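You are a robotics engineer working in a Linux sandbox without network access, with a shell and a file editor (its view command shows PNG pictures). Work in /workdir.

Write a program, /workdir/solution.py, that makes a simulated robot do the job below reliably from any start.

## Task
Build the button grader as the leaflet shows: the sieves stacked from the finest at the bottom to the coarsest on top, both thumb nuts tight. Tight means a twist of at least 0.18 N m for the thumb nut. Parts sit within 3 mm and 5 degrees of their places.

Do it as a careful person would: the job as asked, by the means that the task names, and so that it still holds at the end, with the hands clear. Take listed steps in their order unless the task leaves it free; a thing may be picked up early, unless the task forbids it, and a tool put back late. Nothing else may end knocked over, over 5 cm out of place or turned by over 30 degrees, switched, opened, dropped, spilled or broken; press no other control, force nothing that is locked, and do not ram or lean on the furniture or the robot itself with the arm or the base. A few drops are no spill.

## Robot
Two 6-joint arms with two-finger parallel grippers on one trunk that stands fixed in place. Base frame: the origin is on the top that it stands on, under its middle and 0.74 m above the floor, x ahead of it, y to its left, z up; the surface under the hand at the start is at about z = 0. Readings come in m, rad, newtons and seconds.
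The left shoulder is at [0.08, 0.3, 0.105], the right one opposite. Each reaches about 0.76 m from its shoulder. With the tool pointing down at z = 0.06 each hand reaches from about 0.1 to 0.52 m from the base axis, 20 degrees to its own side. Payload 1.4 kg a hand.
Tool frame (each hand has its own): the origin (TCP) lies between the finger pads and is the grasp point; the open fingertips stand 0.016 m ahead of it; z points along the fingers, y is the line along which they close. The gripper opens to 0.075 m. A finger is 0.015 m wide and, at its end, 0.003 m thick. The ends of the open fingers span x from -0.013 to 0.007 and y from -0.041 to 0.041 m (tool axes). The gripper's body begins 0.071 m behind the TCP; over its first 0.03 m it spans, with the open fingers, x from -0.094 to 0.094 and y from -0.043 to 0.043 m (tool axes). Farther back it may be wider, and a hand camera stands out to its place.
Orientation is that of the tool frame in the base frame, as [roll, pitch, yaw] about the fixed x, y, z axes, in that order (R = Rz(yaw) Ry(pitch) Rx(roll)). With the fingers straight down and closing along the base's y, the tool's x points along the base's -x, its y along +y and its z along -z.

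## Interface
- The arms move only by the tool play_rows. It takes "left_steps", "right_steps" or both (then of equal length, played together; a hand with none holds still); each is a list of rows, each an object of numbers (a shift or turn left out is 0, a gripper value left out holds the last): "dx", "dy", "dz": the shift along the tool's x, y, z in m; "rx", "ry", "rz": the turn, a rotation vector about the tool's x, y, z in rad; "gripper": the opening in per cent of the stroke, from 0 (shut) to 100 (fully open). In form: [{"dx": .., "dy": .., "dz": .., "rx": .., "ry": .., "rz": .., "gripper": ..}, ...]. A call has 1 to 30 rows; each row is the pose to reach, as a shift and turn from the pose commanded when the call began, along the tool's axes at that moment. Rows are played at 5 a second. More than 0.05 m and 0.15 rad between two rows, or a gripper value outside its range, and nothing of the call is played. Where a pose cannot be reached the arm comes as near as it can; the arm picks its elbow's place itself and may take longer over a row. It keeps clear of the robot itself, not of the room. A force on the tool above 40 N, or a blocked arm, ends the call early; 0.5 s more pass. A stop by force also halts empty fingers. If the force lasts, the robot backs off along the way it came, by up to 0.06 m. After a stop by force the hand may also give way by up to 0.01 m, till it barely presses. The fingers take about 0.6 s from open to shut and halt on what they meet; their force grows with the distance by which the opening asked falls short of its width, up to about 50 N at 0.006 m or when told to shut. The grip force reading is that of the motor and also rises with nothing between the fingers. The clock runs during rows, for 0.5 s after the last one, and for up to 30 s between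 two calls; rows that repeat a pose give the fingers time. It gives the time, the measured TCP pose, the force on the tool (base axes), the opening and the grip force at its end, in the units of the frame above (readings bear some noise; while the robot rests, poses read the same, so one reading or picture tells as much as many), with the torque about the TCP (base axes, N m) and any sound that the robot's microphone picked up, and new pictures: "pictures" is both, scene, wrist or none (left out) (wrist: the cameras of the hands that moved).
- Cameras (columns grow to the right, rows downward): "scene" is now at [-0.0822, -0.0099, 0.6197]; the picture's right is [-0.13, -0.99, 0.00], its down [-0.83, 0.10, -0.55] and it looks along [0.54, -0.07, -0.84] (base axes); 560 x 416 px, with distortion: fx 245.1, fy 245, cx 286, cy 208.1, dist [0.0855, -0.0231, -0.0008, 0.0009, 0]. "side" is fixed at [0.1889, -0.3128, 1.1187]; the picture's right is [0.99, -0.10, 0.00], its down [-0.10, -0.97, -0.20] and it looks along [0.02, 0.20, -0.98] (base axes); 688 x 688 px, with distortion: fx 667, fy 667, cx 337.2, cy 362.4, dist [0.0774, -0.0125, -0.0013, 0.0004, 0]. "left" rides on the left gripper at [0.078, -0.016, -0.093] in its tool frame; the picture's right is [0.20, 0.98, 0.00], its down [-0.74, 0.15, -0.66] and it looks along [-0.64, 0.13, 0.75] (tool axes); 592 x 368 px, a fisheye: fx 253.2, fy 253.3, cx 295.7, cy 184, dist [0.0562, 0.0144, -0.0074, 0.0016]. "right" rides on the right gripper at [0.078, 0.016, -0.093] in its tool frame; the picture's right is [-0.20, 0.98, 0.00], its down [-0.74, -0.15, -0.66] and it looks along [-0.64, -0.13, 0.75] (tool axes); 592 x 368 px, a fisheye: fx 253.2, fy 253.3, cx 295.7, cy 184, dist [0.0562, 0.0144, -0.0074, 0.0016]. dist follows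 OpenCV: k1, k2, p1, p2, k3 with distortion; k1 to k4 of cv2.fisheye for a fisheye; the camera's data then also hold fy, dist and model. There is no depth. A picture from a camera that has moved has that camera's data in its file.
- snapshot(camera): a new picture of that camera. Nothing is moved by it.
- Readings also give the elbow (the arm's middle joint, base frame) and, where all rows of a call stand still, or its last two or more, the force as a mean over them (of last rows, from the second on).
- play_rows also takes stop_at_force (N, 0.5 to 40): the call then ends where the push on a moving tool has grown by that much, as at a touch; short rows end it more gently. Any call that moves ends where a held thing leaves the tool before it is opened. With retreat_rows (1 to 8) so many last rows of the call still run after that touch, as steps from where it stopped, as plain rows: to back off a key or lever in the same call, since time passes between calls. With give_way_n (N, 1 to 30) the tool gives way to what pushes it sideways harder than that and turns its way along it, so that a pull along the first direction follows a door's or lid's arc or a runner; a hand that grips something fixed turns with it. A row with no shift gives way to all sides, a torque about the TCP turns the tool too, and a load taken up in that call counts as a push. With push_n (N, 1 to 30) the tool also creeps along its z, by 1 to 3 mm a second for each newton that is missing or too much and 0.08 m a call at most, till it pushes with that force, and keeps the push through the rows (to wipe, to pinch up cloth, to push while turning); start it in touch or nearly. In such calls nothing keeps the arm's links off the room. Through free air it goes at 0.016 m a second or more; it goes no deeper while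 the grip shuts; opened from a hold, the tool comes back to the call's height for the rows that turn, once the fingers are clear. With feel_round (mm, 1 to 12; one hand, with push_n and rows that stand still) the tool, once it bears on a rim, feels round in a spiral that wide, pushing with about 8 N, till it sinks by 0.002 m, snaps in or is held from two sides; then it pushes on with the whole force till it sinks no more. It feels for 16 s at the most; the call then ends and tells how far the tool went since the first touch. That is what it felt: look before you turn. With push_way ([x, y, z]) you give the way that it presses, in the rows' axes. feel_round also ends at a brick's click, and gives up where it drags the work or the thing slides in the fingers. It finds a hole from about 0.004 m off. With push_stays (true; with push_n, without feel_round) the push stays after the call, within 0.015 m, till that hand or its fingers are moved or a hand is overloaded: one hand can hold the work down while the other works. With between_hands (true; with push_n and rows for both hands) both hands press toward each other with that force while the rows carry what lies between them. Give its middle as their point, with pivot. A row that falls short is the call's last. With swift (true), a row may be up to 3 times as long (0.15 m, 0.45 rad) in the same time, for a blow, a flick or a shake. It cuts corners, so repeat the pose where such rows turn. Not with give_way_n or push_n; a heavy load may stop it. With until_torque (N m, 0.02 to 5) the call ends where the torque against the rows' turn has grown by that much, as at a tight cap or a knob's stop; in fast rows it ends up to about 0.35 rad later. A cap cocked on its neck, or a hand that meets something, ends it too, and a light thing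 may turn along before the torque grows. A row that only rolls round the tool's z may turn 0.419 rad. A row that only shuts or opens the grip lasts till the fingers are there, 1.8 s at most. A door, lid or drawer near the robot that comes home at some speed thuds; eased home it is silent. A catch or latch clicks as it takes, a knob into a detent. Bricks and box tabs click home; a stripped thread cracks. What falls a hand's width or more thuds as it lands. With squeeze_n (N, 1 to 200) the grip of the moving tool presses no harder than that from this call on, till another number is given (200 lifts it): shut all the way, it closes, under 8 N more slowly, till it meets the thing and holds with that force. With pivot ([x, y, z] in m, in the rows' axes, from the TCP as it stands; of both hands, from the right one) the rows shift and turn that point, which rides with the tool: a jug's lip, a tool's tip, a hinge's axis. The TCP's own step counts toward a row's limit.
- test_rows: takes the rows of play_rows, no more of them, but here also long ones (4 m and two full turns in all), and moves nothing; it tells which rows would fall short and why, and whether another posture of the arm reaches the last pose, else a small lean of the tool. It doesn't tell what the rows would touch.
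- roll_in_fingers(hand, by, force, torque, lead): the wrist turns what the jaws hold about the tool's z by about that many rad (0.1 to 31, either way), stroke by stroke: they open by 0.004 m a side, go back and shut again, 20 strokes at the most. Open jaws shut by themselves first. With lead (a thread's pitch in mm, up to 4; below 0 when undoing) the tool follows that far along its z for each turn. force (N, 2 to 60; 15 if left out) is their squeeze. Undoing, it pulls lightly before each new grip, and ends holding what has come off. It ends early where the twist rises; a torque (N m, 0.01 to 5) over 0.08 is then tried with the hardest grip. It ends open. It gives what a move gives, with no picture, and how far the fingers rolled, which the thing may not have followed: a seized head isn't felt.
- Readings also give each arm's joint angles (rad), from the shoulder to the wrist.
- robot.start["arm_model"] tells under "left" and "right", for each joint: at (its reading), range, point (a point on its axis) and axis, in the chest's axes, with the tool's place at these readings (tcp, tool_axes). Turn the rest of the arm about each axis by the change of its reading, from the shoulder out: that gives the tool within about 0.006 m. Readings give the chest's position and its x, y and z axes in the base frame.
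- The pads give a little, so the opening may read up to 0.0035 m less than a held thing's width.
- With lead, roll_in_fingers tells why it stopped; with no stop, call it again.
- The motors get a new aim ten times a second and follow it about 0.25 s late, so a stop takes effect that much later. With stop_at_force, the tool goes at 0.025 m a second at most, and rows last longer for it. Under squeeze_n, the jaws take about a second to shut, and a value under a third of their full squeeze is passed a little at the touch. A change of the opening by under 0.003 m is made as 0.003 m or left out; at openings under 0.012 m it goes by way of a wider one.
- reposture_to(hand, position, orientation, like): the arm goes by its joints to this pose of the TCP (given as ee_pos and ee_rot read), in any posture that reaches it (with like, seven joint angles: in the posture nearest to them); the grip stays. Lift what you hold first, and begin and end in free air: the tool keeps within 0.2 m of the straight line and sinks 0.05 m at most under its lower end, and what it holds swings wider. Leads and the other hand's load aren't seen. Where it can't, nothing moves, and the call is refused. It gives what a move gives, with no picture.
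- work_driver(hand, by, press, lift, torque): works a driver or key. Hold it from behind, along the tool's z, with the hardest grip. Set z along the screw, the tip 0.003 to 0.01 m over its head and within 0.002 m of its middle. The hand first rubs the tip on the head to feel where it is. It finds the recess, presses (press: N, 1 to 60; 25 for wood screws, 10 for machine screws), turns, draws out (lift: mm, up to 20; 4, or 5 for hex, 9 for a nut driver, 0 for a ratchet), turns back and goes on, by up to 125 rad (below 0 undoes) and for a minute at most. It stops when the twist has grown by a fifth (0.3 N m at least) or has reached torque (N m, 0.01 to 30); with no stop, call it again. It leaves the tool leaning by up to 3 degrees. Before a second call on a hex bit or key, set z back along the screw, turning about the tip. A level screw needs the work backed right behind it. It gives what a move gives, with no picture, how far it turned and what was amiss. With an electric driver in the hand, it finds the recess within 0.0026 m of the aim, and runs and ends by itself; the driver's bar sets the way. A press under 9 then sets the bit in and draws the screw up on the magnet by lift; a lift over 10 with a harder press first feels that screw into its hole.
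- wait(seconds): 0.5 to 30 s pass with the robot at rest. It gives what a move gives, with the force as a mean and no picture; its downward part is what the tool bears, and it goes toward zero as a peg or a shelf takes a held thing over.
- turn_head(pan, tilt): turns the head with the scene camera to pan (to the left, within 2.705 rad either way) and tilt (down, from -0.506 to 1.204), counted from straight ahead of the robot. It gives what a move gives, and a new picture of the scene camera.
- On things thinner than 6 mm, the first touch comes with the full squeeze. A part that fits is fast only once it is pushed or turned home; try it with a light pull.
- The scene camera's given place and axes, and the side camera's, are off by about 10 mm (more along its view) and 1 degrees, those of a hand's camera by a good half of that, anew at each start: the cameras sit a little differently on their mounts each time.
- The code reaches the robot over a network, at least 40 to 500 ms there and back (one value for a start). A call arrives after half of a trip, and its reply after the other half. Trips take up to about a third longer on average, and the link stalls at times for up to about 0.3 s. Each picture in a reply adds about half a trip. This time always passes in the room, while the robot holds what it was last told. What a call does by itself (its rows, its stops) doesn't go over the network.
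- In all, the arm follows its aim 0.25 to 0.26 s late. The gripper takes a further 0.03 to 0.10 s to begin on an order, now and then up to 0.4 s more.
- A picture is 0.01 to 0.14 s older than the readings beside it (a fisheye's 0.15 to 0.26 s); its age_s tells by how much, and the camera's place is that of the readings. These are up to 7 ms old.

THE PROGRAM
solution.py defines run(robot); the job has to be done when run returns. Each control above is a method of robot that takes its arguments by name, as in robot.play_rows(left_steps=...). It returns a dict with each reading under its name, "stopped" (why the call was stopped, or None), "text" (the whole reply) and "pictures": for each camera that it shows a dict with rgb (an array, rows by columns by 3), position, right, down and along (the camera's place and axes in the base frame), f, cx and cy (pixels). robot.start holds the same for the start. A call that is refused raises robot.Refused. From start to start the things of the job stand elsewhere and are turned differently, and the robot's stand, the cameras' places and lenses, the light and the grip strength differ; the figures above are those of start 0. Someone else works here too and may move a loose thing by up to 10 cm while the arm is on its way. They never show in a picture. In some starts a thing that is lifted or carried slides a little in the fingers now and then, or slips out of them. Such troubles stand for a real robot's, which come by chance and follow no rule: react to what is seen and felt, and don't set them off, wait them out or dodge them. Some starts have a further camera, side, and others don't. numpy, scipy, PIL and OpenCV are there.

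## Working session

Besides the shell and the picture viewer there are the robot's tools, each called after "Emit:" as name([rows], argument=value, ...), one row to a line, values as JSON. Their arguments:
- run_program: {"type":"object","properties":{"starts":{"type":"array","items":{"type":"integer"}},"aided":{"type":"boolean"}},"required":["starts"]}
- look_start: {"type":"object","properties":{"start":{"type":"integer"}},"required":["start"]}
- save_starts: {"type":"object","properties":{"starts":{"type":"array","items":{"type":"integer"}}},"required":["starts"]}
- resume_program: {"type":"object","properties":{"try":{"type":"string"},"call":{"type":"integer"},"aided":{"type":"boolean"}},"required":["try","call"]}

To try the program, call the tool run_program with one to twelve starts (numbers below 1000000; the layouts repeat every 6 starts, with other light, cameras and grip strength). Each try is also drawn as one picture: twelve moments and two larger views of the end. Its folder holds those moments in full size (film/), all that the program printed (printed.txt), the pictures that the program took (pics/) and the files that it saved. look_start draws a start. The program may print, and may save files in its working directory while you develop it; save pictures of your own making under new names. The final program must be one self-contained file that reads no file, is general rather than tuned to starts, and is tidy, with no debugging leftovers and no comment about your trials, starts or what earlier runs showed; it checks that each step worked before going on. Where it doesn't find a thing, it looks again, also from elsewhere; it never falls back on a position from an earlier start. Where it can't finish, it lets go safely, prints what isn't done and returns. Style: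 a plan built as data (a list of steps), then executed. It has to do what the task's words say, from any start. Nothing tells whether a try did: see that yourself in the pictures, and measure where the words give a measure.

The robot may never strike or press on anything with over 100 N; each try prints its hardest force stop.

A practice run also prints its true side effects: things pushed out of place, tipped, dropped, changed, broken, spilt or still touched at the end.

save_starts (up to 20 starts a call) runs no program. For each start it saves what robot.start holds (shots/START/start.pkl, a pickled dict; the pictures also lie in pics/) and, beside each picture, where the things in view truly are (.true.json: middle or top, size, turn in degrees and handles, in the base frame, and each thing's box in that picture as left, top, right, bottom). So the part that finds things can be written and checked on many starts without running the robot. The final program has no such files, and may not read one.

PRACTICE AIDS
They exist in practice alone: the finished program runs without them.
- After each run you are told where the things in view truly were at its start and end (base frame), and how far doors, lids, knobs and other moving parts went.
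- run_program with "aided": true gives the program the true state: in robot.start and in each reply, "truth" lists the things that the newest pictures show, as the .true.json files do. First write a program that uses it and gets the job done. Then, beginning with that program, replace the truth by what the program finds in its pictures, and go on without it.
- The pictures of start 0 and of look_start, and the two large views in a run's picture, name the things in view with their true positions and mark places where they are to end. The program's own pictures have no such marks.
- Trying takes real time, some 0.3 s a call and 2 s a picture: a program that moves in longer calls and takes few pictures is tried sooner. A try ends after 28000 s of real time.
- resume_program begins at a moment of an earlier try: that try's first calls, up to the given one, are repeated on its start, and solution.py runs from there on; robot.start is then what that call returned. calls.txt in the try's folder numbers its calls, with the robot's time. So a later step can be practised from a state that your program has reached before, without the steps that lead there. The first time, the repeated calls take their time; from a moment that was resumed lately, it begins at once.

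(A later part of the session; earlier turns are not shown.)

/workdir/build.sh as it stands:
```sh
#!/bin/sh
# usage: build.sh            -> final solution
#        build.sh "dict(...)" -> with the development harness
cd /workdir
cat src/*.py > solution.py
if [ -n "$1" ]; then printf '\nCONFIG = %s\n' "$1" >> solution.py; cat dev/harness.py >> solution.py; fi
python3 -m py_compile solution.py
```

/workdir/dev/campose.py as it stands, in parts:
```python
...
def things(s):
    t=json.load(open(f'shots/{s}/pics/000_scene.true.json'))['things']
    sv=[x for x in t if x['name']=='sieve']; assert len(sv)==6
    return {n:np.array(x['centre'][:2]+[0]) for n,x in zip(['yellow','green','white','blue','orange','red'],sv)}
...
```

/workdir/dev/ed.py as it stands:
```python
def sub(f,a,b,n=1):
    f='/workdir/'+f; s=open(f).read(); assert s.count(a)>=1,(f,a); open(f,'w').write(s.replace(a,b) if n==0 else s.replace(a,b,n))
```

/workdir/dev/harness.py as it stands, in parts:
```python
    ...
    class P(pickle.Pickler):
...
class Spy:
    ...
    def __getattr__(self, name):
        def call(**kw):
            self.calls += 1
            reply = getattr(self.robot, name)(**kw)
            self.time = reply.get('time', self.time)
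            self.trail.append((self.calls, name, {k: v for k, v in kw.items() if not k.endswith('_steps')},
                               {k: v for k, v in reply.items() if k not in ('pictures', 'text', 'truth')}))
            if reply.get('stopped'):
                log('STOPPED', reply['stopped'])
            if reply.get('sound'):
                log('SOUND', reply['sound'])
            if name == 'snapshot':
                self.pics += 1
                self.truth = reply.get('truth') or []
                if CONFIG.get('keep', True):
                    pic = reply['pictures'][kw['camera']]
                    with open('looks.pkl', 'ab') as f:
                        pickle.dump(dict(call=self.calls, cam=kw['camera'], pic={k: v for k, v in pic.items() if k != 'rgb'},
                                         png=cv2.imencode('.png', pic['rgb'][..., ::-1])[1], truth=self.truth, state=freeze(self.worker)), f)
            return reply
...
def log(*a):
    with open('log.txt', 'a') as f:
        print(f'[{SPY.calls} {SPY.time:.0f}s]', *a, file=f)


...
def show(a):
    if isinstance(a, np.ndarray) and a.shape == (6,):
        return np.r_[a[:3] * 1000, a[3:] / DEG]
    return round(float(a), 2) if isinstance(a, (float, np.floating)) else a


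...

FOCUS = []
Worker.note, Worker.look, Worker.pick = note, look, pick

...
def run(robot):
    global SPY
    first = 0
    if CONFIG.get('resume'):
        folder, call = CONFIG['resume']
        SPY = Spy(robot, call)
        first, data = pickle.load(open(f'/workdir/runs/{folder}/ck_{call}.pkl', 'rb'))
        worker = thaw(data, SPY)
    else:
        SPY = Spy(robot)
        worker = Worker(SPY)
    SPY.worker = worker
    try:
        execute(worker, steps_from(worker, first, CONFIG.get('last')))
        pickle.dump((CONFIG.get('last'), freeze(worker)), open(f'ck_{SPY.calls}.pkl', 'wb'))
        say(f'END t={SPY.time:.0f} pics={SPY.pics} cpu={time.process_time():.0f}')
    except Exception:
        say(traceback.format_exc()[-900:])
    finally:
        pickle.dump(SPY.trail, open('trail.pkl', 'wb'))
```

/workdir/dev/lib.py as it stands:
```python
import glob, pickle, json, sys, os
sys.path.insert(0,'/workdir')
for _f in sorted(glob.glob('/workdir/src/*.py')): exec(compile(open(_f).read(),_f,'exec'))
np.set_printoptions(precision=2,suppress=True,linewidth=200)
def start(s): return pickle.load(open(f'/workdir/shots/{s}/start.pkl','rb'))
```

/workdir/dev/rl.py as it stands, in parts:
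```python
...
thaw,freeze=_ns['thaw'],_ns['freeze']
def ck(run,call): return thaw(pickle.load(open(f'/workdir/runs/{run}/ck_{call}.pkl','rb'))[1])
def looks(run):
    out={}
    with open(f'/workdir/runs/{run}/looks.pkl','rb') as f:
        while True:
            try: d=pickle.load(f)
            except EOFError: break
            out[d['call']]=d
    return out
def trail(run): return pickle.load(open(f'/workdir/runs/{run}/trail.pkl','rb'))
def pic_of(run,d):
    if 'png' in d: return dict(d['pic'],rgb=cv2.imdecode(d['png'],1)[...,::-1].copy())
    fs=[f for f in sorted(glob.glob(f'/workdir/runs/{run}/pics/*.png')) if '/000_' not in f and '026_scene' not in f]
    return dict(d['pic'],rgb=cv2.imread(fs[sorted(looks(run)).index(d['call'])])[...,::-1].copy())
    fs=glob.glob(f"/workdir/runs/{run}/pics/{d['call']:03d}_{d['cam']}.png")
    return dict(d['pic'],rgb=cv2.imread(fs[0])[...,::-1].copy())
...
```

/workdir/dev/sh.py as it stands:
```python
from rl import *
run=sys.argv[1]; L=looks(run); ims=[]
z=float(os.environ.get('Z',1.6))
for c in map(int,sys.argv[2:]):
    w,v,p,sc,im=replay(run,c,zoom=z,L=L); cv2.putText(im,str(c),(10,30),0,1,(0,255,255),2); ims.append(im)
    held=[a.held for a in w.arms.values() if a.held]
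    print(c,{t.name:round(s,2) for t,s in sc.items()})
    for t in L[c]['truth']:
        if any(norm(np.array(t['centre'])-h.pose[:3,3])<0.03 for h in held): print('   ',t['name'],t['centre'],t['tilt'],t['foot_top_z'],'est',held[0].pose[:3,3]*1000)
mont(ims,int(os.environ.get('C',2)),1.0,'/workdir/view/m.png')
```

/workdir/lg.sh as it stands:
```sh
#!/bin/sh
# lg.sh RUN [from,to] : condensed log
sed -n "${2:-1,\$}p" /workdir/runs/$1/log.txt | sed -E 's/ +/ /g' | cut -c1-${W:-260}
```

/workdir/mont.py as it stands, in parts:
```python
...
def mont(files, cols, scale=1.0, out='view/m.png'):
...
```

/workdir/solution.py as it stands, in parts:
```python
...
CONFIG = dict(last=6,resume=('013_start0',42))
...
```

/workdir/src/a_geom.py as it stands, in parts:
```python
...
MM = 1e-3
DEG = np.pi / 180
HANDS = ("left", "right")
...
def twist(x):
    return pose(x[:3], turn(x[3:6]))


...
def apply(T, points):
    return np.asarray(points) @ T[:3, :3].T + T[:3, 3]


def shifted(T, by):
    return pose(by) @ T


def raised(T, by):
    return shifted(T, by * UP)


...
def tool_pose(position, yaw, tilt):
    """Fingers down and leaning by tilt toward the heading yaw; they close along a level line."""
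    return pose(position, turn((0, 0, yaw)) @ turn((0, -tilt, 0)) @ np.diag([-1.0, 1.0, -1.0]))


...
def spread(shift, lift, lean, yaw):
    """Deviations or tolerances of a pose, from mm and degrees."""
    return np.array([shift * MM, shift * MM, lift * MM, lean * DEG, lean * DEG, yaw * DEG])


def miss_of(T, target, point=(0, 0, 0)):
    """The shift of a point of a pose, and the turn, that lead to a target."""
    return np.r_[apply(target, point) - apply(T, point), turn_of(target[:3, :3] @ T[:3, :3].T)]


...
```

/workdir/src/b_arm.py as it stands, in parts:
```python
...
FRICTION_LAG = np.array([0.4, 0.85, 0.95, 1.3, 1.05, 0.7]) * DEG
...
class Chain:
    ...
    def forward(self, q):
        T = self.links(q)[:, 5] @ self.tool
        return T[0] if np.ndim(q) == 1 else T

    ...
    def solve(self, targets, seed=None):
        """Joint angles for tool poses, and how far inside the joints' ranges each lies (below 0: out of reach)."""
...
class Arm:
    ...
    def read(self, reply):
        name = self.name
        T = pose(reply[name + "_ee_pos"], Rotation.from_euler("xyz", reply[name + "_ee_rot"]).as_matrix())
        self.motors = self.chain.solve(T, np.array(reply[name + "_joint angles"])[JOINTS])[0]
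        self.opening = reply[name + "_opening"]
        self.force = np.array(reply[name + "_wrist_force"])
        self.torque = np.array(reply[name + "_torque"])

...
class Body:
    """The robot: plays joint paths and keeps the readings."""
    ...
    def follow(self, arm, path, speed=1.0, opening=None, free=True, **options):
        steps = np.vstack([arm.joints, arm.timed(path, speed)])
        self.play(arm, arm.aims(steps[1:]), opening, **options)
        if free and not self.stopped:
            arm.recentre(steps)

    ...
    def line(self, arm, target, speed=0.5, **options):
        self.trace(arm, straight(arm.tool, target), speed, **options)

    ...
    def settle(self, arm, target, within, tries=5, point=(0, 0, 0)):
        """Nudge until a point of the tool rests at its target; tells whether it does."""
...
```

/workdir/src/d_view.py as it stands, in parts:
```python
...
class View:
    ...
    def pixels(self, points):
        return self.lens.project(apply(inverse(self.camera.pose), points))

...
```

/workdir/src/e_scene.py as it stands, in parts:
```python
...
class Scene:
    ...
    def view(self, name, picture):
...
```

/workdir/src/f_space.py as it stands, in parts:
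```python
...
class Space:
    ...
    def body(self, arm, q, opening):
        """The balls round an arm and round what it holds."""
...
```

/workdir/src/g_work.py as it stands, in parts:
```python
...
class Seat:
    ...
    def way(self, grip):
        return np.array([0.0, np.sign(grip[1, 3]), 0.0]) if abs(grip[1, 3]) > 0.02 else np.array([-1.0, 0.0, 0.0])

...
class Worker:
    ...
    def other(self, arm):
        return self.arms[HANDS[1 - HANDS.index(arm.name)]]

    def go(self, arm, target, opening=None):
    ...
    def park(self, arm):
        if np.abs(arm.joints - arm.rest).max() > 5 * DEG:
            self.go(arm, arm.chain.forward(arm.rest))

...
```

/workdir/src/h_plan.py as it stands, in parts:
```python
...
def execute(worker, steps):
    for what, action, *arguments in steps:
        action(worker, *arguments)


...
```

```bash
cd /workdir/dev; python3 sh.py 014_start0 71 77 104 121
```

```text
71 {'base': np.float64(0.68), 'white': np.float64(0.48), 'orange': np.float64(0.9), 'bar': np.float64(0.96), 'pan': np.float64(0.75)}
    catch pan [0.272, -0.057, 0.036] 6 [0.017, 0.055] est [273.7 -54.8  21.2]
77 {'base': np.float64(0.77), 'white': np.float64(0.55), 'orange': np.float64(0.9), 'bar': np.float64(0.83), 'pan': np.float64(0.74)}
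    catch pan [0.27, -0.057, 0.023] 1 [0.009, 0.037] est [271.0 -54.0  10.6]
104 {'base': np.float64(0.79), 'yellow': np.float64(0.88), 'white': np.float64(0.46), 'orange': np.float64(0.89), 'bar': np.float64(0.69), 'pan': np.float64(0.63)}
    catch pan [0.275, -0.058, 0.026] 5 [0.008, 0.044] est [277.0 -53.3  14.1]
121 {'base': np.float64(0.71), 'white': np.float64(0.58), 'orange': np.float64(0.92), 'bar': np.float64(0.81), 'pan': np.float64(0.67)}
    catch pan [0.269, -0.06, 0.034] 7 [0.015, 0.054] est [275.3 -54.8  20.6]
```

View /workdir/view/m.png

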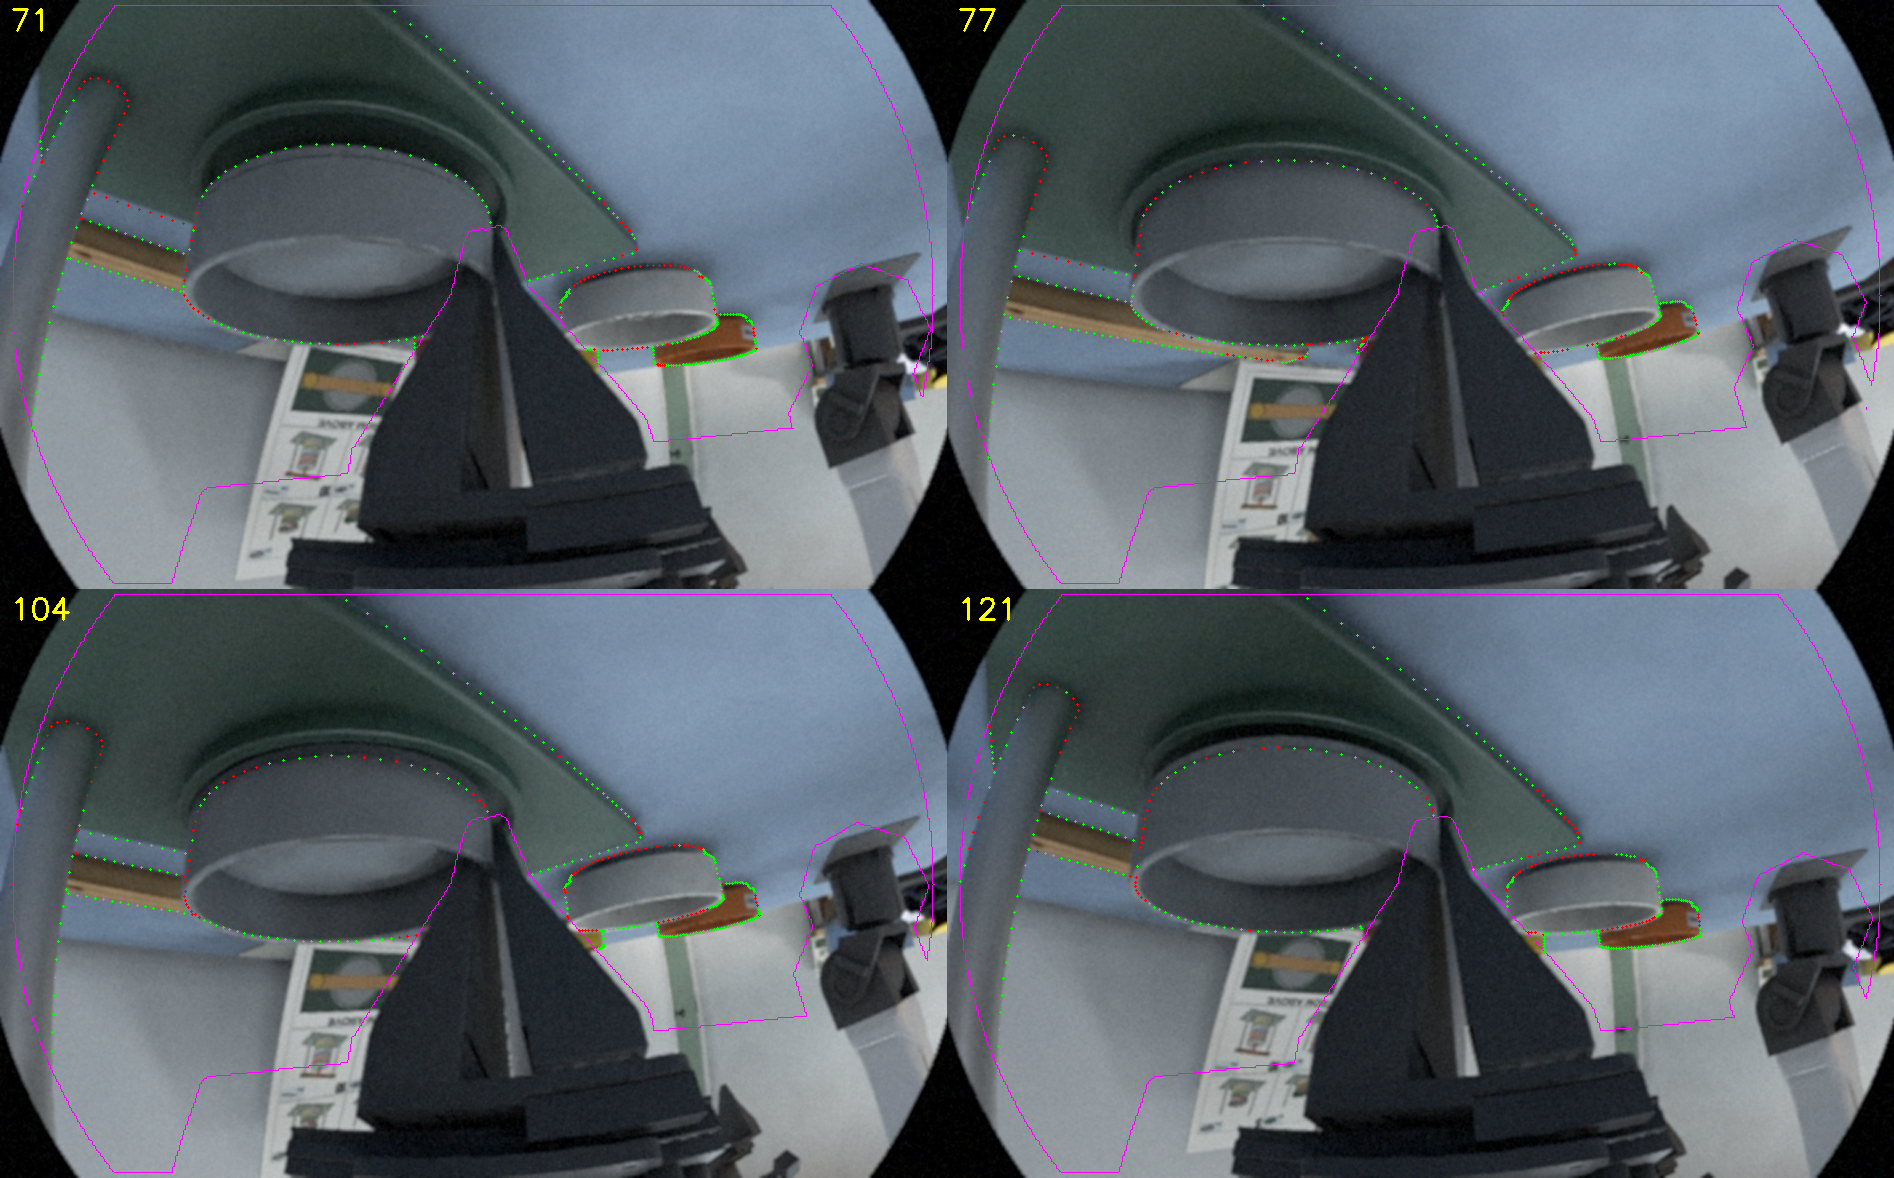

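```bash
cd /workdir/dev; python3 - <<'EOF'
from ed import sub
sub('dev/harness.py','''{k: v for k, v in kw.items() if not k.endswith('_steps')},''','''kw,''')
sub('dev/harness.py','''FOCUS = []
''','''def follow(self, arm, path, *a, _follow=Body.follow, **kw):
    q, lag = arm.joints, arm.lag
    _follow(self, arm, path, *a, **kw)
    if CONFIG.get('joints'):
        log('     want', np.round((path[-1] - q) / DEG, 2).tolist(), 'over', np.round((arm.joints - path[-1]) / DEG, 2).tolist(),
            'lag', np.round(lag / DEG, 2).tolist(), np.round(arm.lag / DEG, 2).tolist())


Body.follow = follow
FOCUS = []
''')
sub('dev/harness.py','''        execute(worker, steps_from''','''        if 'experiment' in G:
            return experiment(worker)
        execute(worker, steps_from''')
sub('build.sh','cat dev/harness.py','cat dev/harness.py $2')
EOF
cat > x1.py <<'EOF'


def experiment(w):
    rng = np.random.default_rng(1)
    for name, spots in (('right', [((0.3, -0.1, 0.06), 1.6, 25), ((0.27, -0.14, 0.28), 1.2, 35)]), ('left', [((0.3, 0.0, 0.1), -1.3, 25), ((0.27, 0.03, 0.28), -1.2, 35)])):
        arm = w.arms[name]
        w.park(w.other(arm))
        for p, yaw, tilt in spots:
            T = tool_pose(np.array(p) + (0.03, 0, 0), yaw, tilt * DEG)
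            w.go(arm, raised(T, 0.02), 0.0)
            for k in range(5):
                w.body.line(arm, T, 0.3)
                log('line', show(miss_of(arm.tool, T)))
                w.body.settle(arm, T, spread(0.8, 1.4, 0.8, 2), 4)
                log('settled', show(miss_of(arm.tool, T)))
                for d in ((0, 0, -8), (4, 0, -8), (0, 0, -12), (0, 0, 15)):
                    U = shifted(T, np.array(d) * MM)
                    w.body.line(arm, U, 0.15, free=False)
                    log('  stage', d, show(miss_of(arm.tool, U)))
EOF
cd ..; ./build.sh "dict(joints=1,resume=('013_start0',42))" dev/x1.py
```

```text
(no output)
```

Emit:
resume_program(try="013_start0", call=42, aided=true)

```text
start 0: the program ran to its end; ended at 362 s after 139 calls; force stops 0; side effects: none; picture: runs/015_start0/film.png
truly, at the start (base frame, m): grader base middle [0.27, -0.057, 0.118], turned -90.0 degrees; catch pan middle [0.182, -0.241, 0.013], turned -84.0 degrees; sieve middle [0.368, 0.26, 0.015], turned -117.0 degrees; sieve middle [0.212, -0.414, 0.015], turned -89.0 degrees; sieve middle [0.233, 0.13, 0.015], turned -99.0 degrees; sieve middle [0.381, -0.248, 0.015], turned -93.0 degrees; sieve middle [0.214, 0.289, 0.015], turned -74.0 degrees; sieve middle [0.368, 0.13, 0.015], turned -72.0 degrees; grader lid middle [0.383, -0.391, 0.014], turned -82.0 degrees; clamp bar middle [0.41, -0.058, 0.007], turned -95.0 degrees; rubber washer middle [0.391, 0.391, 0.005], turned -82.0 degrees; rubber washer middle [0.48, -0.417, 0.005], turned -75.0 degrees; thumb nut middle [0.273, 0.393, 0.009], turned -114.0 degrees; thumb nut middle [0.231, -0.505, 0.009], turned -110.0 degrees; leaflet middle [0.569, 0.242, 0.133], turned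 -88.0 degrees
truly, at the end (base frame, m): grader base middle [0.27, -0.057, 0.118], turned -90.0 degrees; catch pan middle [0.182, -0.241, 0.013], turned -84.0 degrees; sieve middle [0.368, 0.26, 0.015], turned -117.0 degrees; sieve middle [0.212, -0.414, 0.015], turned -89.0 degrees; sieve middle [0.233, 0.13, 0.015], turned -99.0 degrees; sieve middle [0.381, -0.248, 0.015], turned -93.0 degrees; sieve middle [0.214, 0.289, 0.015], turned -74.0 degrees; sieve middle [0.368, 0.13, 0.015], turned -72.0 degrees; grader lid middle [0.383, -0.391, 0.014], turned -82.0 degrees; clamp bar middle [0.41, -0.058, 0.007], turned -95.0 degrees; rubber washer middle [0.391, 0.391, 0.005], turned -82.0 degrees; rubber washer middle [0.48, -0.417, 0.005], turned -75.0 degrees; thumb nut middle [0.273, 0.393, 0.009], turned -114.0 degrees; thumb nut middle [0.231, -0.505, 0.009], turned -110.0 degrees; leaflet middle [0.569, 0.242, 0.133], turned -88.0 degrees
```

```bash
cd /workdir; ./lg.sh 015_start0 1,42; grep stage runs/015_start0/log.txt | sed -E 's/.*\) \[//; s/\]//' | python3 -c "
import sys,numpy as np
a=np.array([[float(x) for x in l.split()] for l in sys.stdin]); np.set_printoptions(precision=2,suppress=True)
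for k in range(4): print(np.sqrt((a[20*k:20*k+20]**2).mean(0)))"
```

```text
[43 81s] want [10.85, -12.22, -11.51, 3.27, -0.57, 0.72] over [-0.32, -0.59, 0.64, -0.26, -0.21, -0.17] lag [-0.35, 0.75, -0.92, 1.37, -1.13, -0.72] [0.53, -0.6, -1.24, 1.45, -0.87, 0.81]
[44 87s] want [81.06, 12.98, 0.23, -17.44, -20.65, -54.23] over [0.12, -0.13, -0.22, 0.44, 0.48, 0.23] lag [-0.4, -1.02, 0.86, 0.93, 0.71, 0.7] [0.42, 0.95, 1.02, -1.44, -1.03, -0.88]
[45 89s] want [-0.12, 1.09, 3.78, -4.96, -0.48, -0.23] over [0.11, 0.31, -0.42, -0.13, 0.2, -0.28] lag [0.42, 0.95, 1.02, -1.44, -1.03, -0.88] [-0.46, 0.64, 1.14, -1.3, -1.19, -0.59]
[45 89s] line [-2.3 -1.4 -0.3 0.0 0.4 -0.3]
[47 92s] settled [-0.0 0.4 -0.0 0.4 -0.1 -0.3]
[48 94s] want [-0.06, 0.24, 1.69, -2.31, -0.2, 0.29] over [-0.18, 0.06, 0.12, -0.06, 0.07, -0.29] lag [0.1, 0.05, -0.08, 0.03, 0.13, 0.14] [-0.22, 0.79, 0.82, -1.24, -1.12, 1.22]
[48 94s] stage (0, 0, -8) [-0.5 1.3 0.9 0.1 0.1 -0.1]
[49 96s] want [-0.2, 0.69, -1.01, 0.34, -0.16, -0.11] over [-0.1, -0.15, 0.75, 0.12, -0.05, -0.36] lag [-0.22, 0.79, 0.82, -1.24, -1.12, 1.22] [-0.25, 1.0, -1.7, 1.18, -1.03, -0.32]
[49 96s] stage (4, 0, -8) [ 3.3 2.7 2.8 0.3 -0.5 -0.2]
[50 98s] want [0.48, -0.34, 0.78, -1.31, 0.13, 0.75] over [-0.12, 0.28, 0.22, -0.14, 0.2, -0.43] lag [-0.25, 1.0, -1.7, 1.18, -1.03, -0.32] [0.52, -1.07, 0.72, -1.15, 0.87, 1.13]
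[50 98s] stage (0, 0, -12) [-0.3 1.5 2.6 0.3 -0.0 -0.2]
[51 100s] want [0.12, -1.76, -4.85, 6.25, -0.2, 0.43] over [0.01, 0.62, 0.37, 0.55, 0.14, -0.28] lag [0.52, -1.07, 0.72, -1.15, 0.87, 1.13] [0.46, -1.69, -1.34, 0.77, -1.16, 1.41]
[51 100s] stage (0, 0, 15) [ 3.5 2.7 5.5 0.9 -1.1 -0.2]
[52 102s] want [-0.01, 0.12, 2.27, -3.93, -0.14, 0.28] over [0.11, 0.09, 0.02, -0.23, -0.17, 0.25] lag [0.46, -1.69, -1.34, 0.77, -1.16, 1.41] [0.36, 0.77, 0.94, -1.21, -0.98, 0.91]
[52 102s] line [ 0.2 -1.3 0.3 -0.2 -0.1 0.1]
[54 105s] settled [-0.0 -0.3 0.5 0.2 -0.1 0.2]
[55 107s] want [-0.11, 0.31, 1.44, -1.81, -0.15, -0.25] over [-0.08, -0.0, -0.05, -0.2, -0.07, -0.19] lag [0.18, -0.09, 0.13, -0.1, 0.05, 0.1] [-0.3, 0.8, 1.0, -1.09, -0.97, -0.47]
[55 107s] stage (0, 0, -8) [-1.3 -0.4 -0.4 -0.2 0.3 -0.1]
[56 108s] want [-0.29, 0.75, -0.84, 0.49, -0.02, -0.21] over [-0.23, 0.15, 0.45, 0.27, 0.02, -0.11] lag [-0.3, 0.8, 1.0, -1.09, -0.97, -0.47] [-0.17, 0.71, -1.4, 1.03, -1.0, -0.54]
[56 108s] stage (4, 0, -8) [ 2.3 3.1 3.1 0.5 -0.7 0.1]
[57 110s] want [0.6, -0.64, 1.09, -1.46, 0.07, 0.51] over [-0.21, 0.51, 0.23, -0.18, 0.13, -0.51] lag [-0.17, 0.71, -1.4, 1.03, -1.0, -0.54] [0.61, -1.36, 0.72, -1.12, 0.93, 1.29]
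[57 110s] stage (0, 0, -12) [-0.4 1.9 3.8 0.4 -0.2 -0.2]
[58 113s] want [0.21, -1.99, -4.85, 6.28, -0.13, 0.51] over [0.02, 0.52, 0.2, 0.56, -0.15, 0.13] lag [0.61, -1.36, 0.72, -1.12, 0.93, 1.29] [0.56, -1.87, -1.16, 0.74, -0.84, 1.16]
[58 113s] stage (0, 0, 15) [ 3.5 1.5 4.0 0.6 -1.2 0.1]
[59 114s] want [-0.02, 0.23, 2.45, -3.95, 0.15, -0.13] over [0.09, 0.07, 0.03, -0.1, 0.19, -0.23] lag [0.56, -1.87, -1.16, 0.74, -0.84, 1.16] [0.49, 0.74, 0.94, -1.26, 0.87, -0.47]
[59 114s] line [-0.4 -0.1 0.6 0.2 0.2 -0.3]
[59 114s] settled [-0.4 -0.1 0.6 0.2 0.2 -0.3]
[60 116s] want [-0.09, 0.41, 1.3, -1.71, -0.19, 0.23] over [-0.22, 0.25, -0.22, 0.06, 0.04, -0.23] lag [0.49, 0.74, 0.94, -1.26, 0.87, -0.47] [-0.17, 0.6, 1.17, -1.36, -1.05, 1.04]
[60 116s] stage (0, 0, -8) [-1.6 0.7 0.4 0.1 0.0 0.0]
[61 117s] want [-0.16, 0.5, -0.67, 0.23, -0.12, -0.16] over [-0.16, -0.12, 0.58, 0.23, -0.02, -0.09] lag [-0.17, 0.6, 1.17, -1.36, -1.05, 1.04] [-0.24, 0.97, -1.53, 1.07, -1.03, -0.61]
[61 117s] stage (4, 0, -8) [ 2.8 2.8 2.2 0.3 -0.6 0.1]
[62 119s] want [0.54, -0.37, 0.96, -1.42, 0.11, 0.48] over [-0.08, 0.36, -0.17, -0.15, 0.32, -0.18] lag [-0.24, 0.97, -1.53, 1.07, -1.03, -0.61] [0.48, -1.21, 1.12, -1.14, 0.72, 0.88]
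[62 119s] stage (0, 0, -12) [-2.0 0.5 1.2 0.3 0.2 -0.0]
[63 122s] want [0.08, -1.85, -4.45, 6.26, -0.32, 0.18] over [0.22, 0.23, 0.8, 0.22, 0.33, 0.02] lag [0.48, -1.21, 1.12, -1.14, 0.72, 0.88] [0.25, -1.44, -1.76, 1.09, -1.37, 0.83]
[63 122s] stage (0, 0, 15) [ 4.6 2.5 5.4 0.9 -0.9 -0.1]
[64 123s] want [-0.22, 0.52, 1.84, -3.61, -0.33, -0.02] over [-0.11, 0.23, 0.13, -0.16, -0.14, 0.04] lag [0.25, -1.44, -1.76, 1.09, -1.37, 0.83] [-0.25, 0.62, 0.9, -1.23, -1.17, 0.81]
[64 123s] line [ 0.0 0.3 1.8 -0.0 -0.3 0.1]
[65 125s] settled [-0.6 0.6 1.3 -0.1 -0.1 0.2]
[66 127s] want [0.21, 0.33, 1.19, -1.57, 0.14, -0.04] over [-0.17, 0.19, -0.19, 0.05, 0.2, 0.04] lag [0.1, -0.22, -0.02, 0.08, -0.09, 0.08] [0.53, 0.6, 1.14, -1.35, 0.86, 0.04]
[66 127s] stage (0, 0, -8) [-1.4 0.9 0.3 0.2 0.0 0.2]
[67 128s] want [-0.21, 0.55, -0.7, 0.23, -0.28, -0.43] over [-0.02, -0.05, 0.67, 0.34, 0.25, 0.1] lag [0.53, 0.6, 1.14, -1.35, 0.86, 0.04] [-0.33, 0.9, -1.62, 0.9, -1.29, -0.8]
[67 128s] stage (4, 0, -8) [ 3.9 3.4 3.2 0.7 -0.7 0.2]
[2.5  2.01 3.27 0.49 0.63 0.15]
[1.26 1.24 0.83 0.24 0.32 0.28]
[1.87 0.76 3.48 0.39 0.48 0.15]
[1.38 1.37 3.64 0.47 0.54 0.25]
```

```bash
cd /workdir/dev; cat > fr2.py <<'EOF'
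from rl import *
def series(run,w):
    out={h:[] for h in HANDS}
    cmd={h:a.chain.forward(a.motors+a.lag) for h,a in w.arms.items()}
    for c,n,kw,r in trail(run):
        if 'left_ee_pos' not in r: continue
        for h,a in w.arms.items():
            q0=a.motors; a.read(r)
            if h+'_steps' in kw:
                Ts=np.array([cmd[h]@twist([x[k] for k in ('dx','dy','dz','rx','ry','rz')]) for x in kw[h+'_steps']]); cmd[h]=Ts[-1]
                aims=a.chain.solve(Ts,a.motors)[0]
                out[h].append((c,q0/DEG,aims/DEG,a.motors/DEG))
    return out
def evaluate(S,sig=0.15,qc=0.02,qF=0.01,c0=0.03,verbose=False,F0=FRICTION_LAG/DEG):
    errs=[]
    for h in S:
        c=np.zeros(6); F=F0.copy(); P=np.tile(np.diag([0.5**2,0.2**2]),(6,1,1))
        for call,q0,aims,q1 in S[h]:
            q=q0.copy(); way=np.zeros(6); ext=np.zeros(6)
            for a in aims:
                new=np.clip(q,a-c-F,a-c+F); m=new!=q; way=np.where(m,np.sign(new-q),way); ext=np.where(m,a,ext); q=new
            un=(way==0)&(np.abs(q1-q0)>0.05); way=np.where(un,np.sign(q1-q0),way); ext=np.where(un,(aims*way).max(0)*way,ext)
            travel=np.abs(q1-q0).max()
            P+=np.diag([qc**2*travel+c0**2,qF**2*travel])
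            if travel<8: errs.append(q1-q)
            for j in np.flatnonzero(way):
                H=np.array([1,way[j]]); K=P[j]@H/(H@P[j]@H+sig**2); inn=ext[j]-q1[j]-c[j]-way[j]*F[j]
                c[j]+=K[0]*inn; F[j]+=K[1]*inn; P[j]-=np.outer(K,H@P[j])
            if verbose and call%6==0: print(h,call,'q',q1.round(0),'c',c,'F',F)
    return np.sqrt((np.array(errs)**2).mean(0))
if __name__=='__main__':
    S=series('015_start0',ck('013_start0',42))
    print(evaluate(S,verbose=True))
    for sig,qc,qF,c0 in itertools.product((0.15,),(0.02,0.05,0.1),(0.0,0.01,0.03),(0.0,0.05)):
        print(sig,qc,qF,c0,evaluate(S,sig,qc,qF,c0).round(3).tolist())
EOF
python3 fr2.py
```

```text
left 108 q [ 47.0  18.0  90.0  49.0  79.0 -29.0] c [-0.1 -0.3 -0.4  0.3 -0.1  0.0] F [0.3 0.9 0.6 1.3 0.9 0.7]
left 114 q [ 47.0  19.0  92.0  46.0  79.0 -28.0] c [-0.0 -0.0 -0.1 -0.3  0.1  0.0] F [0.2 1.0 0.6 0.8 0.6 0.7]
left 120 q [ 47.0  19.0  86.0  53.0  79.0 -28.0] c [ 0.0 -0.3 -0.6  0.3 -0.2  0.0] F [0.3 1.2 0.8 1.2 0.9 0.7]
left 126 q [ 47.0  18.0  91.0  47.0  79.0 -29.0] c [-0.1  0.3 -0.0 -0.0 -0.5 -0.0] F [0.3 1.1 0.8 1.2 0.8 0.7]
left 132 q [ 46.0  18.0  91.0  48.0  78.0 -29.0] c [ 0.0  0.0 -0.3 -0.0 -0.3  0.1] F [0.4 1.1 1.0 1.3 1.0 0.7]
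left 138 q [ 46.0  18.0  90.0  49.0  78.0 -29.0] c [ 0.0 -0.4 -0.1  0.1 -0.3  0.1] F [0.4 1.0 0.9 1.3 1.1 0.6]
left 144 q [ 45.0  10.0  61.0  77.0  76.0 -23.0] c [ 0.1 -0.2 -0.2  0.0 -0.2  0.1] F [0.3 1.1 1.1 1.6 1.1 0.6]
left 150 q [ 45.0   8.0  65.0  74.0  76.0 -23.0] c [-0.1  0.1 -0.7  0.2 -0.2  0.1] F [0.2 1.1 0.9 1.4 1.0 0.6]
left 156 q [ 46.0   8.0  62.0  76.0  77.0 -23.0] c [-0.3  0.2 -0.9  0.4 -0.6 -0.2] F [0.2 1.0 0.9 1.4 1.0 0.6]
left 162 q [ 45.0   9.0  62.0  76.0  77.0 -23.0] c [-0.1  0.0 -0.5  0.2 -0.2  0.2] F [0.3 1.1 0.9 1.3 1.0 0.6]
left 168 q [ 46.0   9.0  62.0  76.0  77.0 -22.0] c [-0.1  0.1 -0.7  0.3 -0.1  0.1] F [0.3 1.2 1.0 1.4 1.0 0.7]
left 174 q [ 45.0   8.0  63.0  75.0  76.0 -22.0] c [-0.3  0.3 -1.0  0.4 -0.3  0.3] F [0.2 1.1 0.9 1.4 1.1 0.6]
left 180 q [ 45.0   8.0  67.0  73.0  77.0 -23.0] c [-0.0  0.1 -0.5 -0.2 -0.2  0.3] F [0.2 1.0 0.8 1.2 1.1 0.6]
right 48 q [ 31.0  10.0 111.0  47.0  68.0 -59.0] c [ 0.0  0.1  0.0 -0.4 -0.4  0.1] F [0.2 0.9 1.0 1.0 0.4 0.8]
right 54 q [ 32.0   9.0 109.0  49.0  68.0 -58.0] c [ 0.2 -0.4  0.4 -0.1  0.2  0.4] F [0.2 1.0 0.9 1.0 0.7 0.7]
right 60 q [ 31.0  10.0 111.0  47.0  68.0 -59.0] c [ 0.2 -0.3  0.3 -0.2  0.0  0.3] F [0.3 1.1 1.0 1.0 0.8 0.8]
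right 66 q [ 32.0  10.0 111.0  47.0  68.0 -59.0] c [ 0.2 -0.2  0.1  0.1 -0.3  0.3] F [0.3 1.0 1.1 1.0 0.8 0.7]
right 72 q [ 31.0  11.0 110.0  48.0  67.0 -59.0] c [ 0.2 -0.1  0.1 -0.2 -0.1  0.2] F [0.3 1.1 1.1 1.0 0.8 0.8]
right 78 q [ 25.0  -5.0  77.0  81.0  66.0 -39.0] c [ 0.2  0.1 -0.3  0.3 -0.0  0.1] F [0.3 1.0 0.9 0.9 1.0 0.9]
right 84 q [ 24.0  -4.0  76.0  81.0  65.0 -40.0] c [-0.0 -0.1 -0.2  0.2 -0.1  0.1] F [0.3 0.9 1.0 1.1 1.0 0.9]
right 90 q [ 26.0  -6.0  79.0  80.0  65.0 -39.0] c [ 0.0 -0.2 -0.2  0.2 -0.0  0.1] F [0.4 0.9 1.1 1.1 1.0 0.9]
right 96 q [ 25.0  -4.0  77.0  81.0  66.0 -40.0] c [-0.1 -0.2 -0.5  0.4 -0.0  0.1] F [0.3 0.8 1.0 1.1 0.8 0.9]
right 102 q [ 24.0  -4.0  77.0  81.0  66.0 -40.0] c [ 0.0  0.0 -0.5  0.5  0.0 -0.1] F [0.3 0.9 1.1 1.1 0.8 0.7]
[0.2 0.3 0.4 0.3 0.3 0.2]
0.15 0.02 0.0 0.0 [0.148, 0.248, 0.354, 0.302, 0.296, 0.185]
0.15 0.02 0.0 0.05 [0.153, 0.269, 0.367, 0.323, 0.296, 0.194]
0.15 0.02 0.01 0.0 [0.156, 0.247, 0.372, 0.305, 0.288, 0.194]
0.15 0.02 0.01 0.05 [0.161, 0.267, 0.385, 0.325, 0.307, 0.203]
0.15 0.02 0.03 0.0 [0.165, 0.261, 0.406, 0.329, 0.291, 0.224]
0.15 0.02 0.03 0.05 [0.168, 0.278, 0.419, 0.346, 0.306, 0.239]
0.15 0.05 0.0 0.0 [0.168, 0.274, 0.384, 0.345, 0.309, 0.198]
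0.15 0.05 0.0 0.05 [0.168, 0.293, 0.386, 0.355, 0.313, 0.203]
0.15 0.05 0.01 0.0 [0.17, 0.277, 0.396, 0.341, 0.299, 0.209]
0.15 0.05 0.01 0.05 [0.171, 0.288, 0.397, 0.352, 0.302, 0.213]
0.15 0.05 0.03 0.0 [0.174, 0.287, 0.424, 0.348, 0.328, 0.242]
0.15 0.05 0.03 0.05 [0.174, 0.296, 0.426, 0.359, 0.333, 0.252]
0.15 0.1 0.0 0.0 [0.179, 0.38, 0.401, 0.392, 0.33, 0.214]
0.15 0.1 0.0 0.05 [0.18, 0.386, 0.403, 0.396, 0.331, 0.217]
0.15 0.1 0.01 0.0 [0.18, 0.37, 0.409, 0.383, 0.337, 0.225]
0.15 0.1 0.01 0.05 [0.18, 0.375, 0.41, 0.388, 0.339, 0.228]
0.15 0.1 0.03 0.0 [0.184, 0.363, 0.431, 0.377, 0.36, 0.275]
0.15 0.1 0.03 0.05 [0.184, 0.367, 0.433, 0.383, 0.363, 0.277]
```

```bash
cd /workdir/dev; python3 - <<'EOF'
from fr2 import *
S=series('015_start0',ck('013_start0',42))
np.set_printoptions(formatter={'float':lambda x:f'{x:5.2f}'})
for call,q0,aims,q1 in S['right'][2:32]:
    print(call,f'{len(aims):2d}','moved',(q1-q0),'lag',aims[-1]-q1)
print()
for call,q0,aims,q1 in S['left'][3:22]:
    print(call,f'{len(aims):2d}','moved',(q1-q0),'lag',aims[-1]-q1)
EOF
```

```text
46  5 moved [ 0.06 -0.03 -0.02  1.36  0.13  0.14] lag [-0.03  0.19  0.37 -0.71 -0.10  0.19]
47  4 moved [-0.10 -0.05  0.08 -0.75 -0.13 -0.14] lag [ 0.13  0.21  0.28 -0.17  0.16 -0.12]
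48  5 moved [-0.24  0.30  1.82 -2.37 -0.13  0.14] lag [-0.20  0.98  1.15 -1.43 -1.09  0.95]
49  3 moved [-0.30  0.53 -0.25  0.72 -0.21 -0.60] lag [-0.22  1.18 -1.36  0.99 -0.99 -0.59]
50  4 moved [ 0.70 -0.06  1.01 -1.72  0.88  0.72] lag [ 0.54 -0.90  1.07 -1.36  0.89  0.86]
51  9 moved [ 0.12 -1.15 -4.46  7.04 -0.62  0.15] lag [ 0.49 -1.56 -0.96  0.58 -1.13  1.15]
52  4 moved [ 0.10  0.21  2.29 -4.43 -0.32  0.53] lag [ 0.39  0.94  1.27 -1.26 -0.95  0.84]
53  5 moved [-0.06 -0.02  0.01 -0.10  0.87 -0.01] lag [ 0.09  0.18  0.33  0.05  0.18  0.48]
54  4 moved [-0.18  0.09 -0.13  0.59 -0.05 -0.10] lag [ 0.21  0.07  0.46 -0.15  0.08  0.04]
55  4 moved [-0.29  0.31  1.39 -2.28 -0.74 -0.73] lag [-0.27  0.97  1.33 -1.15 -0.93 -0.54]
56  3 moved [-0.52  0.89 -0.39  1.02  0.03 -0.32] lag [-0.14  0.88 -1.06  0.97 -0.96 -0.61]
57  4 moved [ 0.73 -0.13  1.32 -1.91  0.72  0.31] lag [ 0.64 -1.19  1.05 -1.17  0.96  1.23]
58  9 moved [ 0.24 -1.48 -4.64  7.10 -0.85  0.73] lag [ 0.60 -1.71 -0.83  0.70 -0.81  1.10]
59  4 moved [ 0.07  0.30  2.48 -4.32  0.89 -0.76] lag [ 0.52  0.91  1.25 -1.25  0.90 -0.53]
60  4 moved [-0.65  0.66  1.09 -1.65 -0.72  0.25] lag [-0.14  0.77  1.48 -1.35 -1.01  0.97]
61  2 moved [-0.32  0.37 -0.09  0.71 -0.14 -0.50] lag [-0.21  1.14 -1.21  1.08 -0.98 -0.68]
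62  4 moved [ 0.79 -0.01  0.79 -1.84  0.98  0.71] lag [ 0.51 -1.04  1.43 -1.13  0.75  0.81]
63  9 moved [ 0.30 -1.62 -3.64  6.73 -0.51  0.20] lag [ 0.28 -1.27 -1.46  1.11 -1.34  0.77]
64  4 moved [-0.67  0.75  1.97 -4.03 -0.52  0.02] lag [-0.22  0.79  1.13 -1.12 -1.13  0.74]
65  4 moved [-0.10 -0.09  0.02 -0.08  0.09 -0.08] lag [ 0.13 -0.04  0.21  0.19 -0.05  0.01]
66  4 moved [ 0.38  0.52  1.00 -1.51  0.80  0.04] lag [ 0.56  0.77  1.38 -1.25  0.89 -0.02]
67  3 moved [-0.57  0.51 -0.02  0.83 -0.60 -0.69] lag [-0.30  1.07 -1.39  1.01 -1.25 -0.87]
68  4 moved [ 0.60 -0.13  1.20 -1.83 -0.51  0.14] lag [ 0.56 -1.00  0.84 -1.14 -0.92  1.14]
69  9 moved [ 0.07 -1.46 -4.37  6.74  1.14  0.64] lag [ 0.57 -1.33 -1.33  1.08  0.80  1.02]
70  4 moved [ 0.07  0.29  1.94 -3.79 -0.78 -0.63] lag [ 0.56  1.13  1.30 -1.38 -1.00 -0.61]
71  4 moved [ 0.02  0.68  1.69 -2.36 -0.15  0.16] lag [ 0.54  1.03  1.05 -1.04 -0.86  1.01]
72  4 moved [-0.78  1.01 -1.24  1.73  0.04 -0.48] lag [-0.33  0.67 -0.54  0.46 -0.88 -0.66]
73  4 moved [ 0.66 -0.24  2.11 -2.99  0.82  0.66] lag [ 0.52 -1.30  0.78 -0.59  0.88  0.83]
74  9 moved [ 0.14 -1.85 -4.66  7.33 -0.61  0.07] lag [ 0.45 -1.55 -1.08  1.05 -1.13  0.94]
75 10 moved [-6.46 -10.22 -41.55 34.07 -1.70 19.49] lag [ 0.47 -0.96 -1.07  1.17 -1.12  1.18]

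108  5 moved [ 0.06  0.07 -0.05  0.03  0.12 -0.94] lag [-0.16 -0.54 -0.69  0.26  0.51 -0.01]
109  4 moved [ 0.04 -0.05  0.01  0.06 -0.02  0.55] lag [-0.14 -0.45 -0.76  0.22  0.59  0.09]
110  4 moved [-0.08  0.02 -0.05  0.02  0.01  0.04] lag [-0.02 -0.34 -0.70  0.26  0.56  0.03]
111  5 moved [-0.05 -0.06  0.04 -0.07 -0.07 -0.02] lag [-0.05 -0.26 -0.79  0.36  0.64  0.08]
112  4 moved [ 0.44  0.15  0.70 -1.00 -0.08  0.28] lag [ 0.22  0.56  0.96 -1.69 -0.13  0.64]
113  3 moved [-1.10  0.04 -1.12 -0.46 -0.09 -1.05] lag [-0.24  1.16 -0.67 -1.61 -0.55 -0.54]
114  6 moved [ 1.02  0.12  2.40 -1.60  0.00  1.02] lag [ 0.27  1.13  0.46 -1.14 -0.78  0.61]
115  9 moved [ 0.26 -0.09 -5.29  6.67 -0.03  0.12] lag [ 0.15 -1.46 -1.75  1.66 -0.90  0.62]
116  4 moved [-0.51 -0.12  2.99 -3.36  0.01 -0.51] lag [-0.50 -1.56  0.39 -1.21 -1.12 -0.69]
117  4 moved [-0.18  0.02  1.99 -2.26 -0.04 -0.01] lag [-0.33  0.43  0.17 -0.90 -1.28 -0.69]
118  4 moved [-0.40  0.11 -0.98  0.50 -0.19 -0.38] lag [-0.35  1.02 -1.67  1.83 -1.38 -0.74]
119  5 moved [ 0.68  0.01  1.65 -1.47 -0.07  0.73] lag [ 0.43  1.00  0.21 -0.73 -1.30  0.72]
120  9 moved [ 0.28 -0.11 -5.94  6.69  0.90  0.05] lag [ 0.35 -1.57 -1.34  1.44  1.04  0.70]
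121  4 moved [-0.27 -0.21  2.67 -3.12 -0.24  0.11] lag [-0.62 -1.46  1.11 -1.67 -1.35  0.58]
122  5 moved [ 0.05  0.13 -0.10  0.63  0.14 -0.05] lag [-0.15 -0.02 -0.07 -0.23 -0.12  0.09]
123  4 moved [-0.01  0.01 -0.04  0.03 -0.00 -0.01] lag [-0.09  0.04 -0.13 -0.17  0.02  0.05]
124  4 moved [-0.04  0.00  0.02 -0.01 -0.02 -0.04] lag [-0.06  0.06 -0.19 -0.13  0.03  0.08]
125  4 moved [-0.03 -0.02  0.03 -0.01  0.01  0.03] lag [-0.07  0.07 -0.20 -0.13  0.00  0.01]
126  5 moved [-0.03 -0.08  2.47 -3.04 -0.18 -0.41] lag [-0.58  0.57  0.80 -1.35 -1.55 -0.66]
```

```bash
cd /workdir/dev; python3 - <<'EOF'
from rl import *
ims=[]
L=looks('014_start0'); L3=looks('013_start0')
def crop(run,L,c,name,R=None):
    d=L[c]; w=thaw(d['state']); p=pic_of(run,d); v=w.scene.view(d['cam'],p)
    t=w.things[name]; px=v.pixels(apply(t.pose,t.shape.corners)); ctr=(px.max(0)+px.min(0))/2; R=np.ptp(px,axis=0).max()/2+8
    Z=220/R; x0,y0=ctr-R
    return cv2.warpAffine((255*np.clip(p['rgb'][...,::-1]/255*1.3,0,1)**0.8).astype(np.uint8),np.array([[Z,0,-x0*Z],[0,Z,-y0*Z]]),(440,440),flags=cv2.INTER_CUBIC)
for c,n in ((26,'red'),(26,'white'),(33,'yellow'),(33,'orange'),(36,'blue'),(36,'lid'),(42,'green'),(30,'bar'),(39,'nut 1'),(39,'washer 2'),(42,'nut 2')): ims.append(crop('013_start0',L3,c,n))
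ims.append(crop('014_start0',L,46,'lid'))
mont(ims,4,1.0,'/workdir/view/m.png')
EOF
```

```text
(no output)
```

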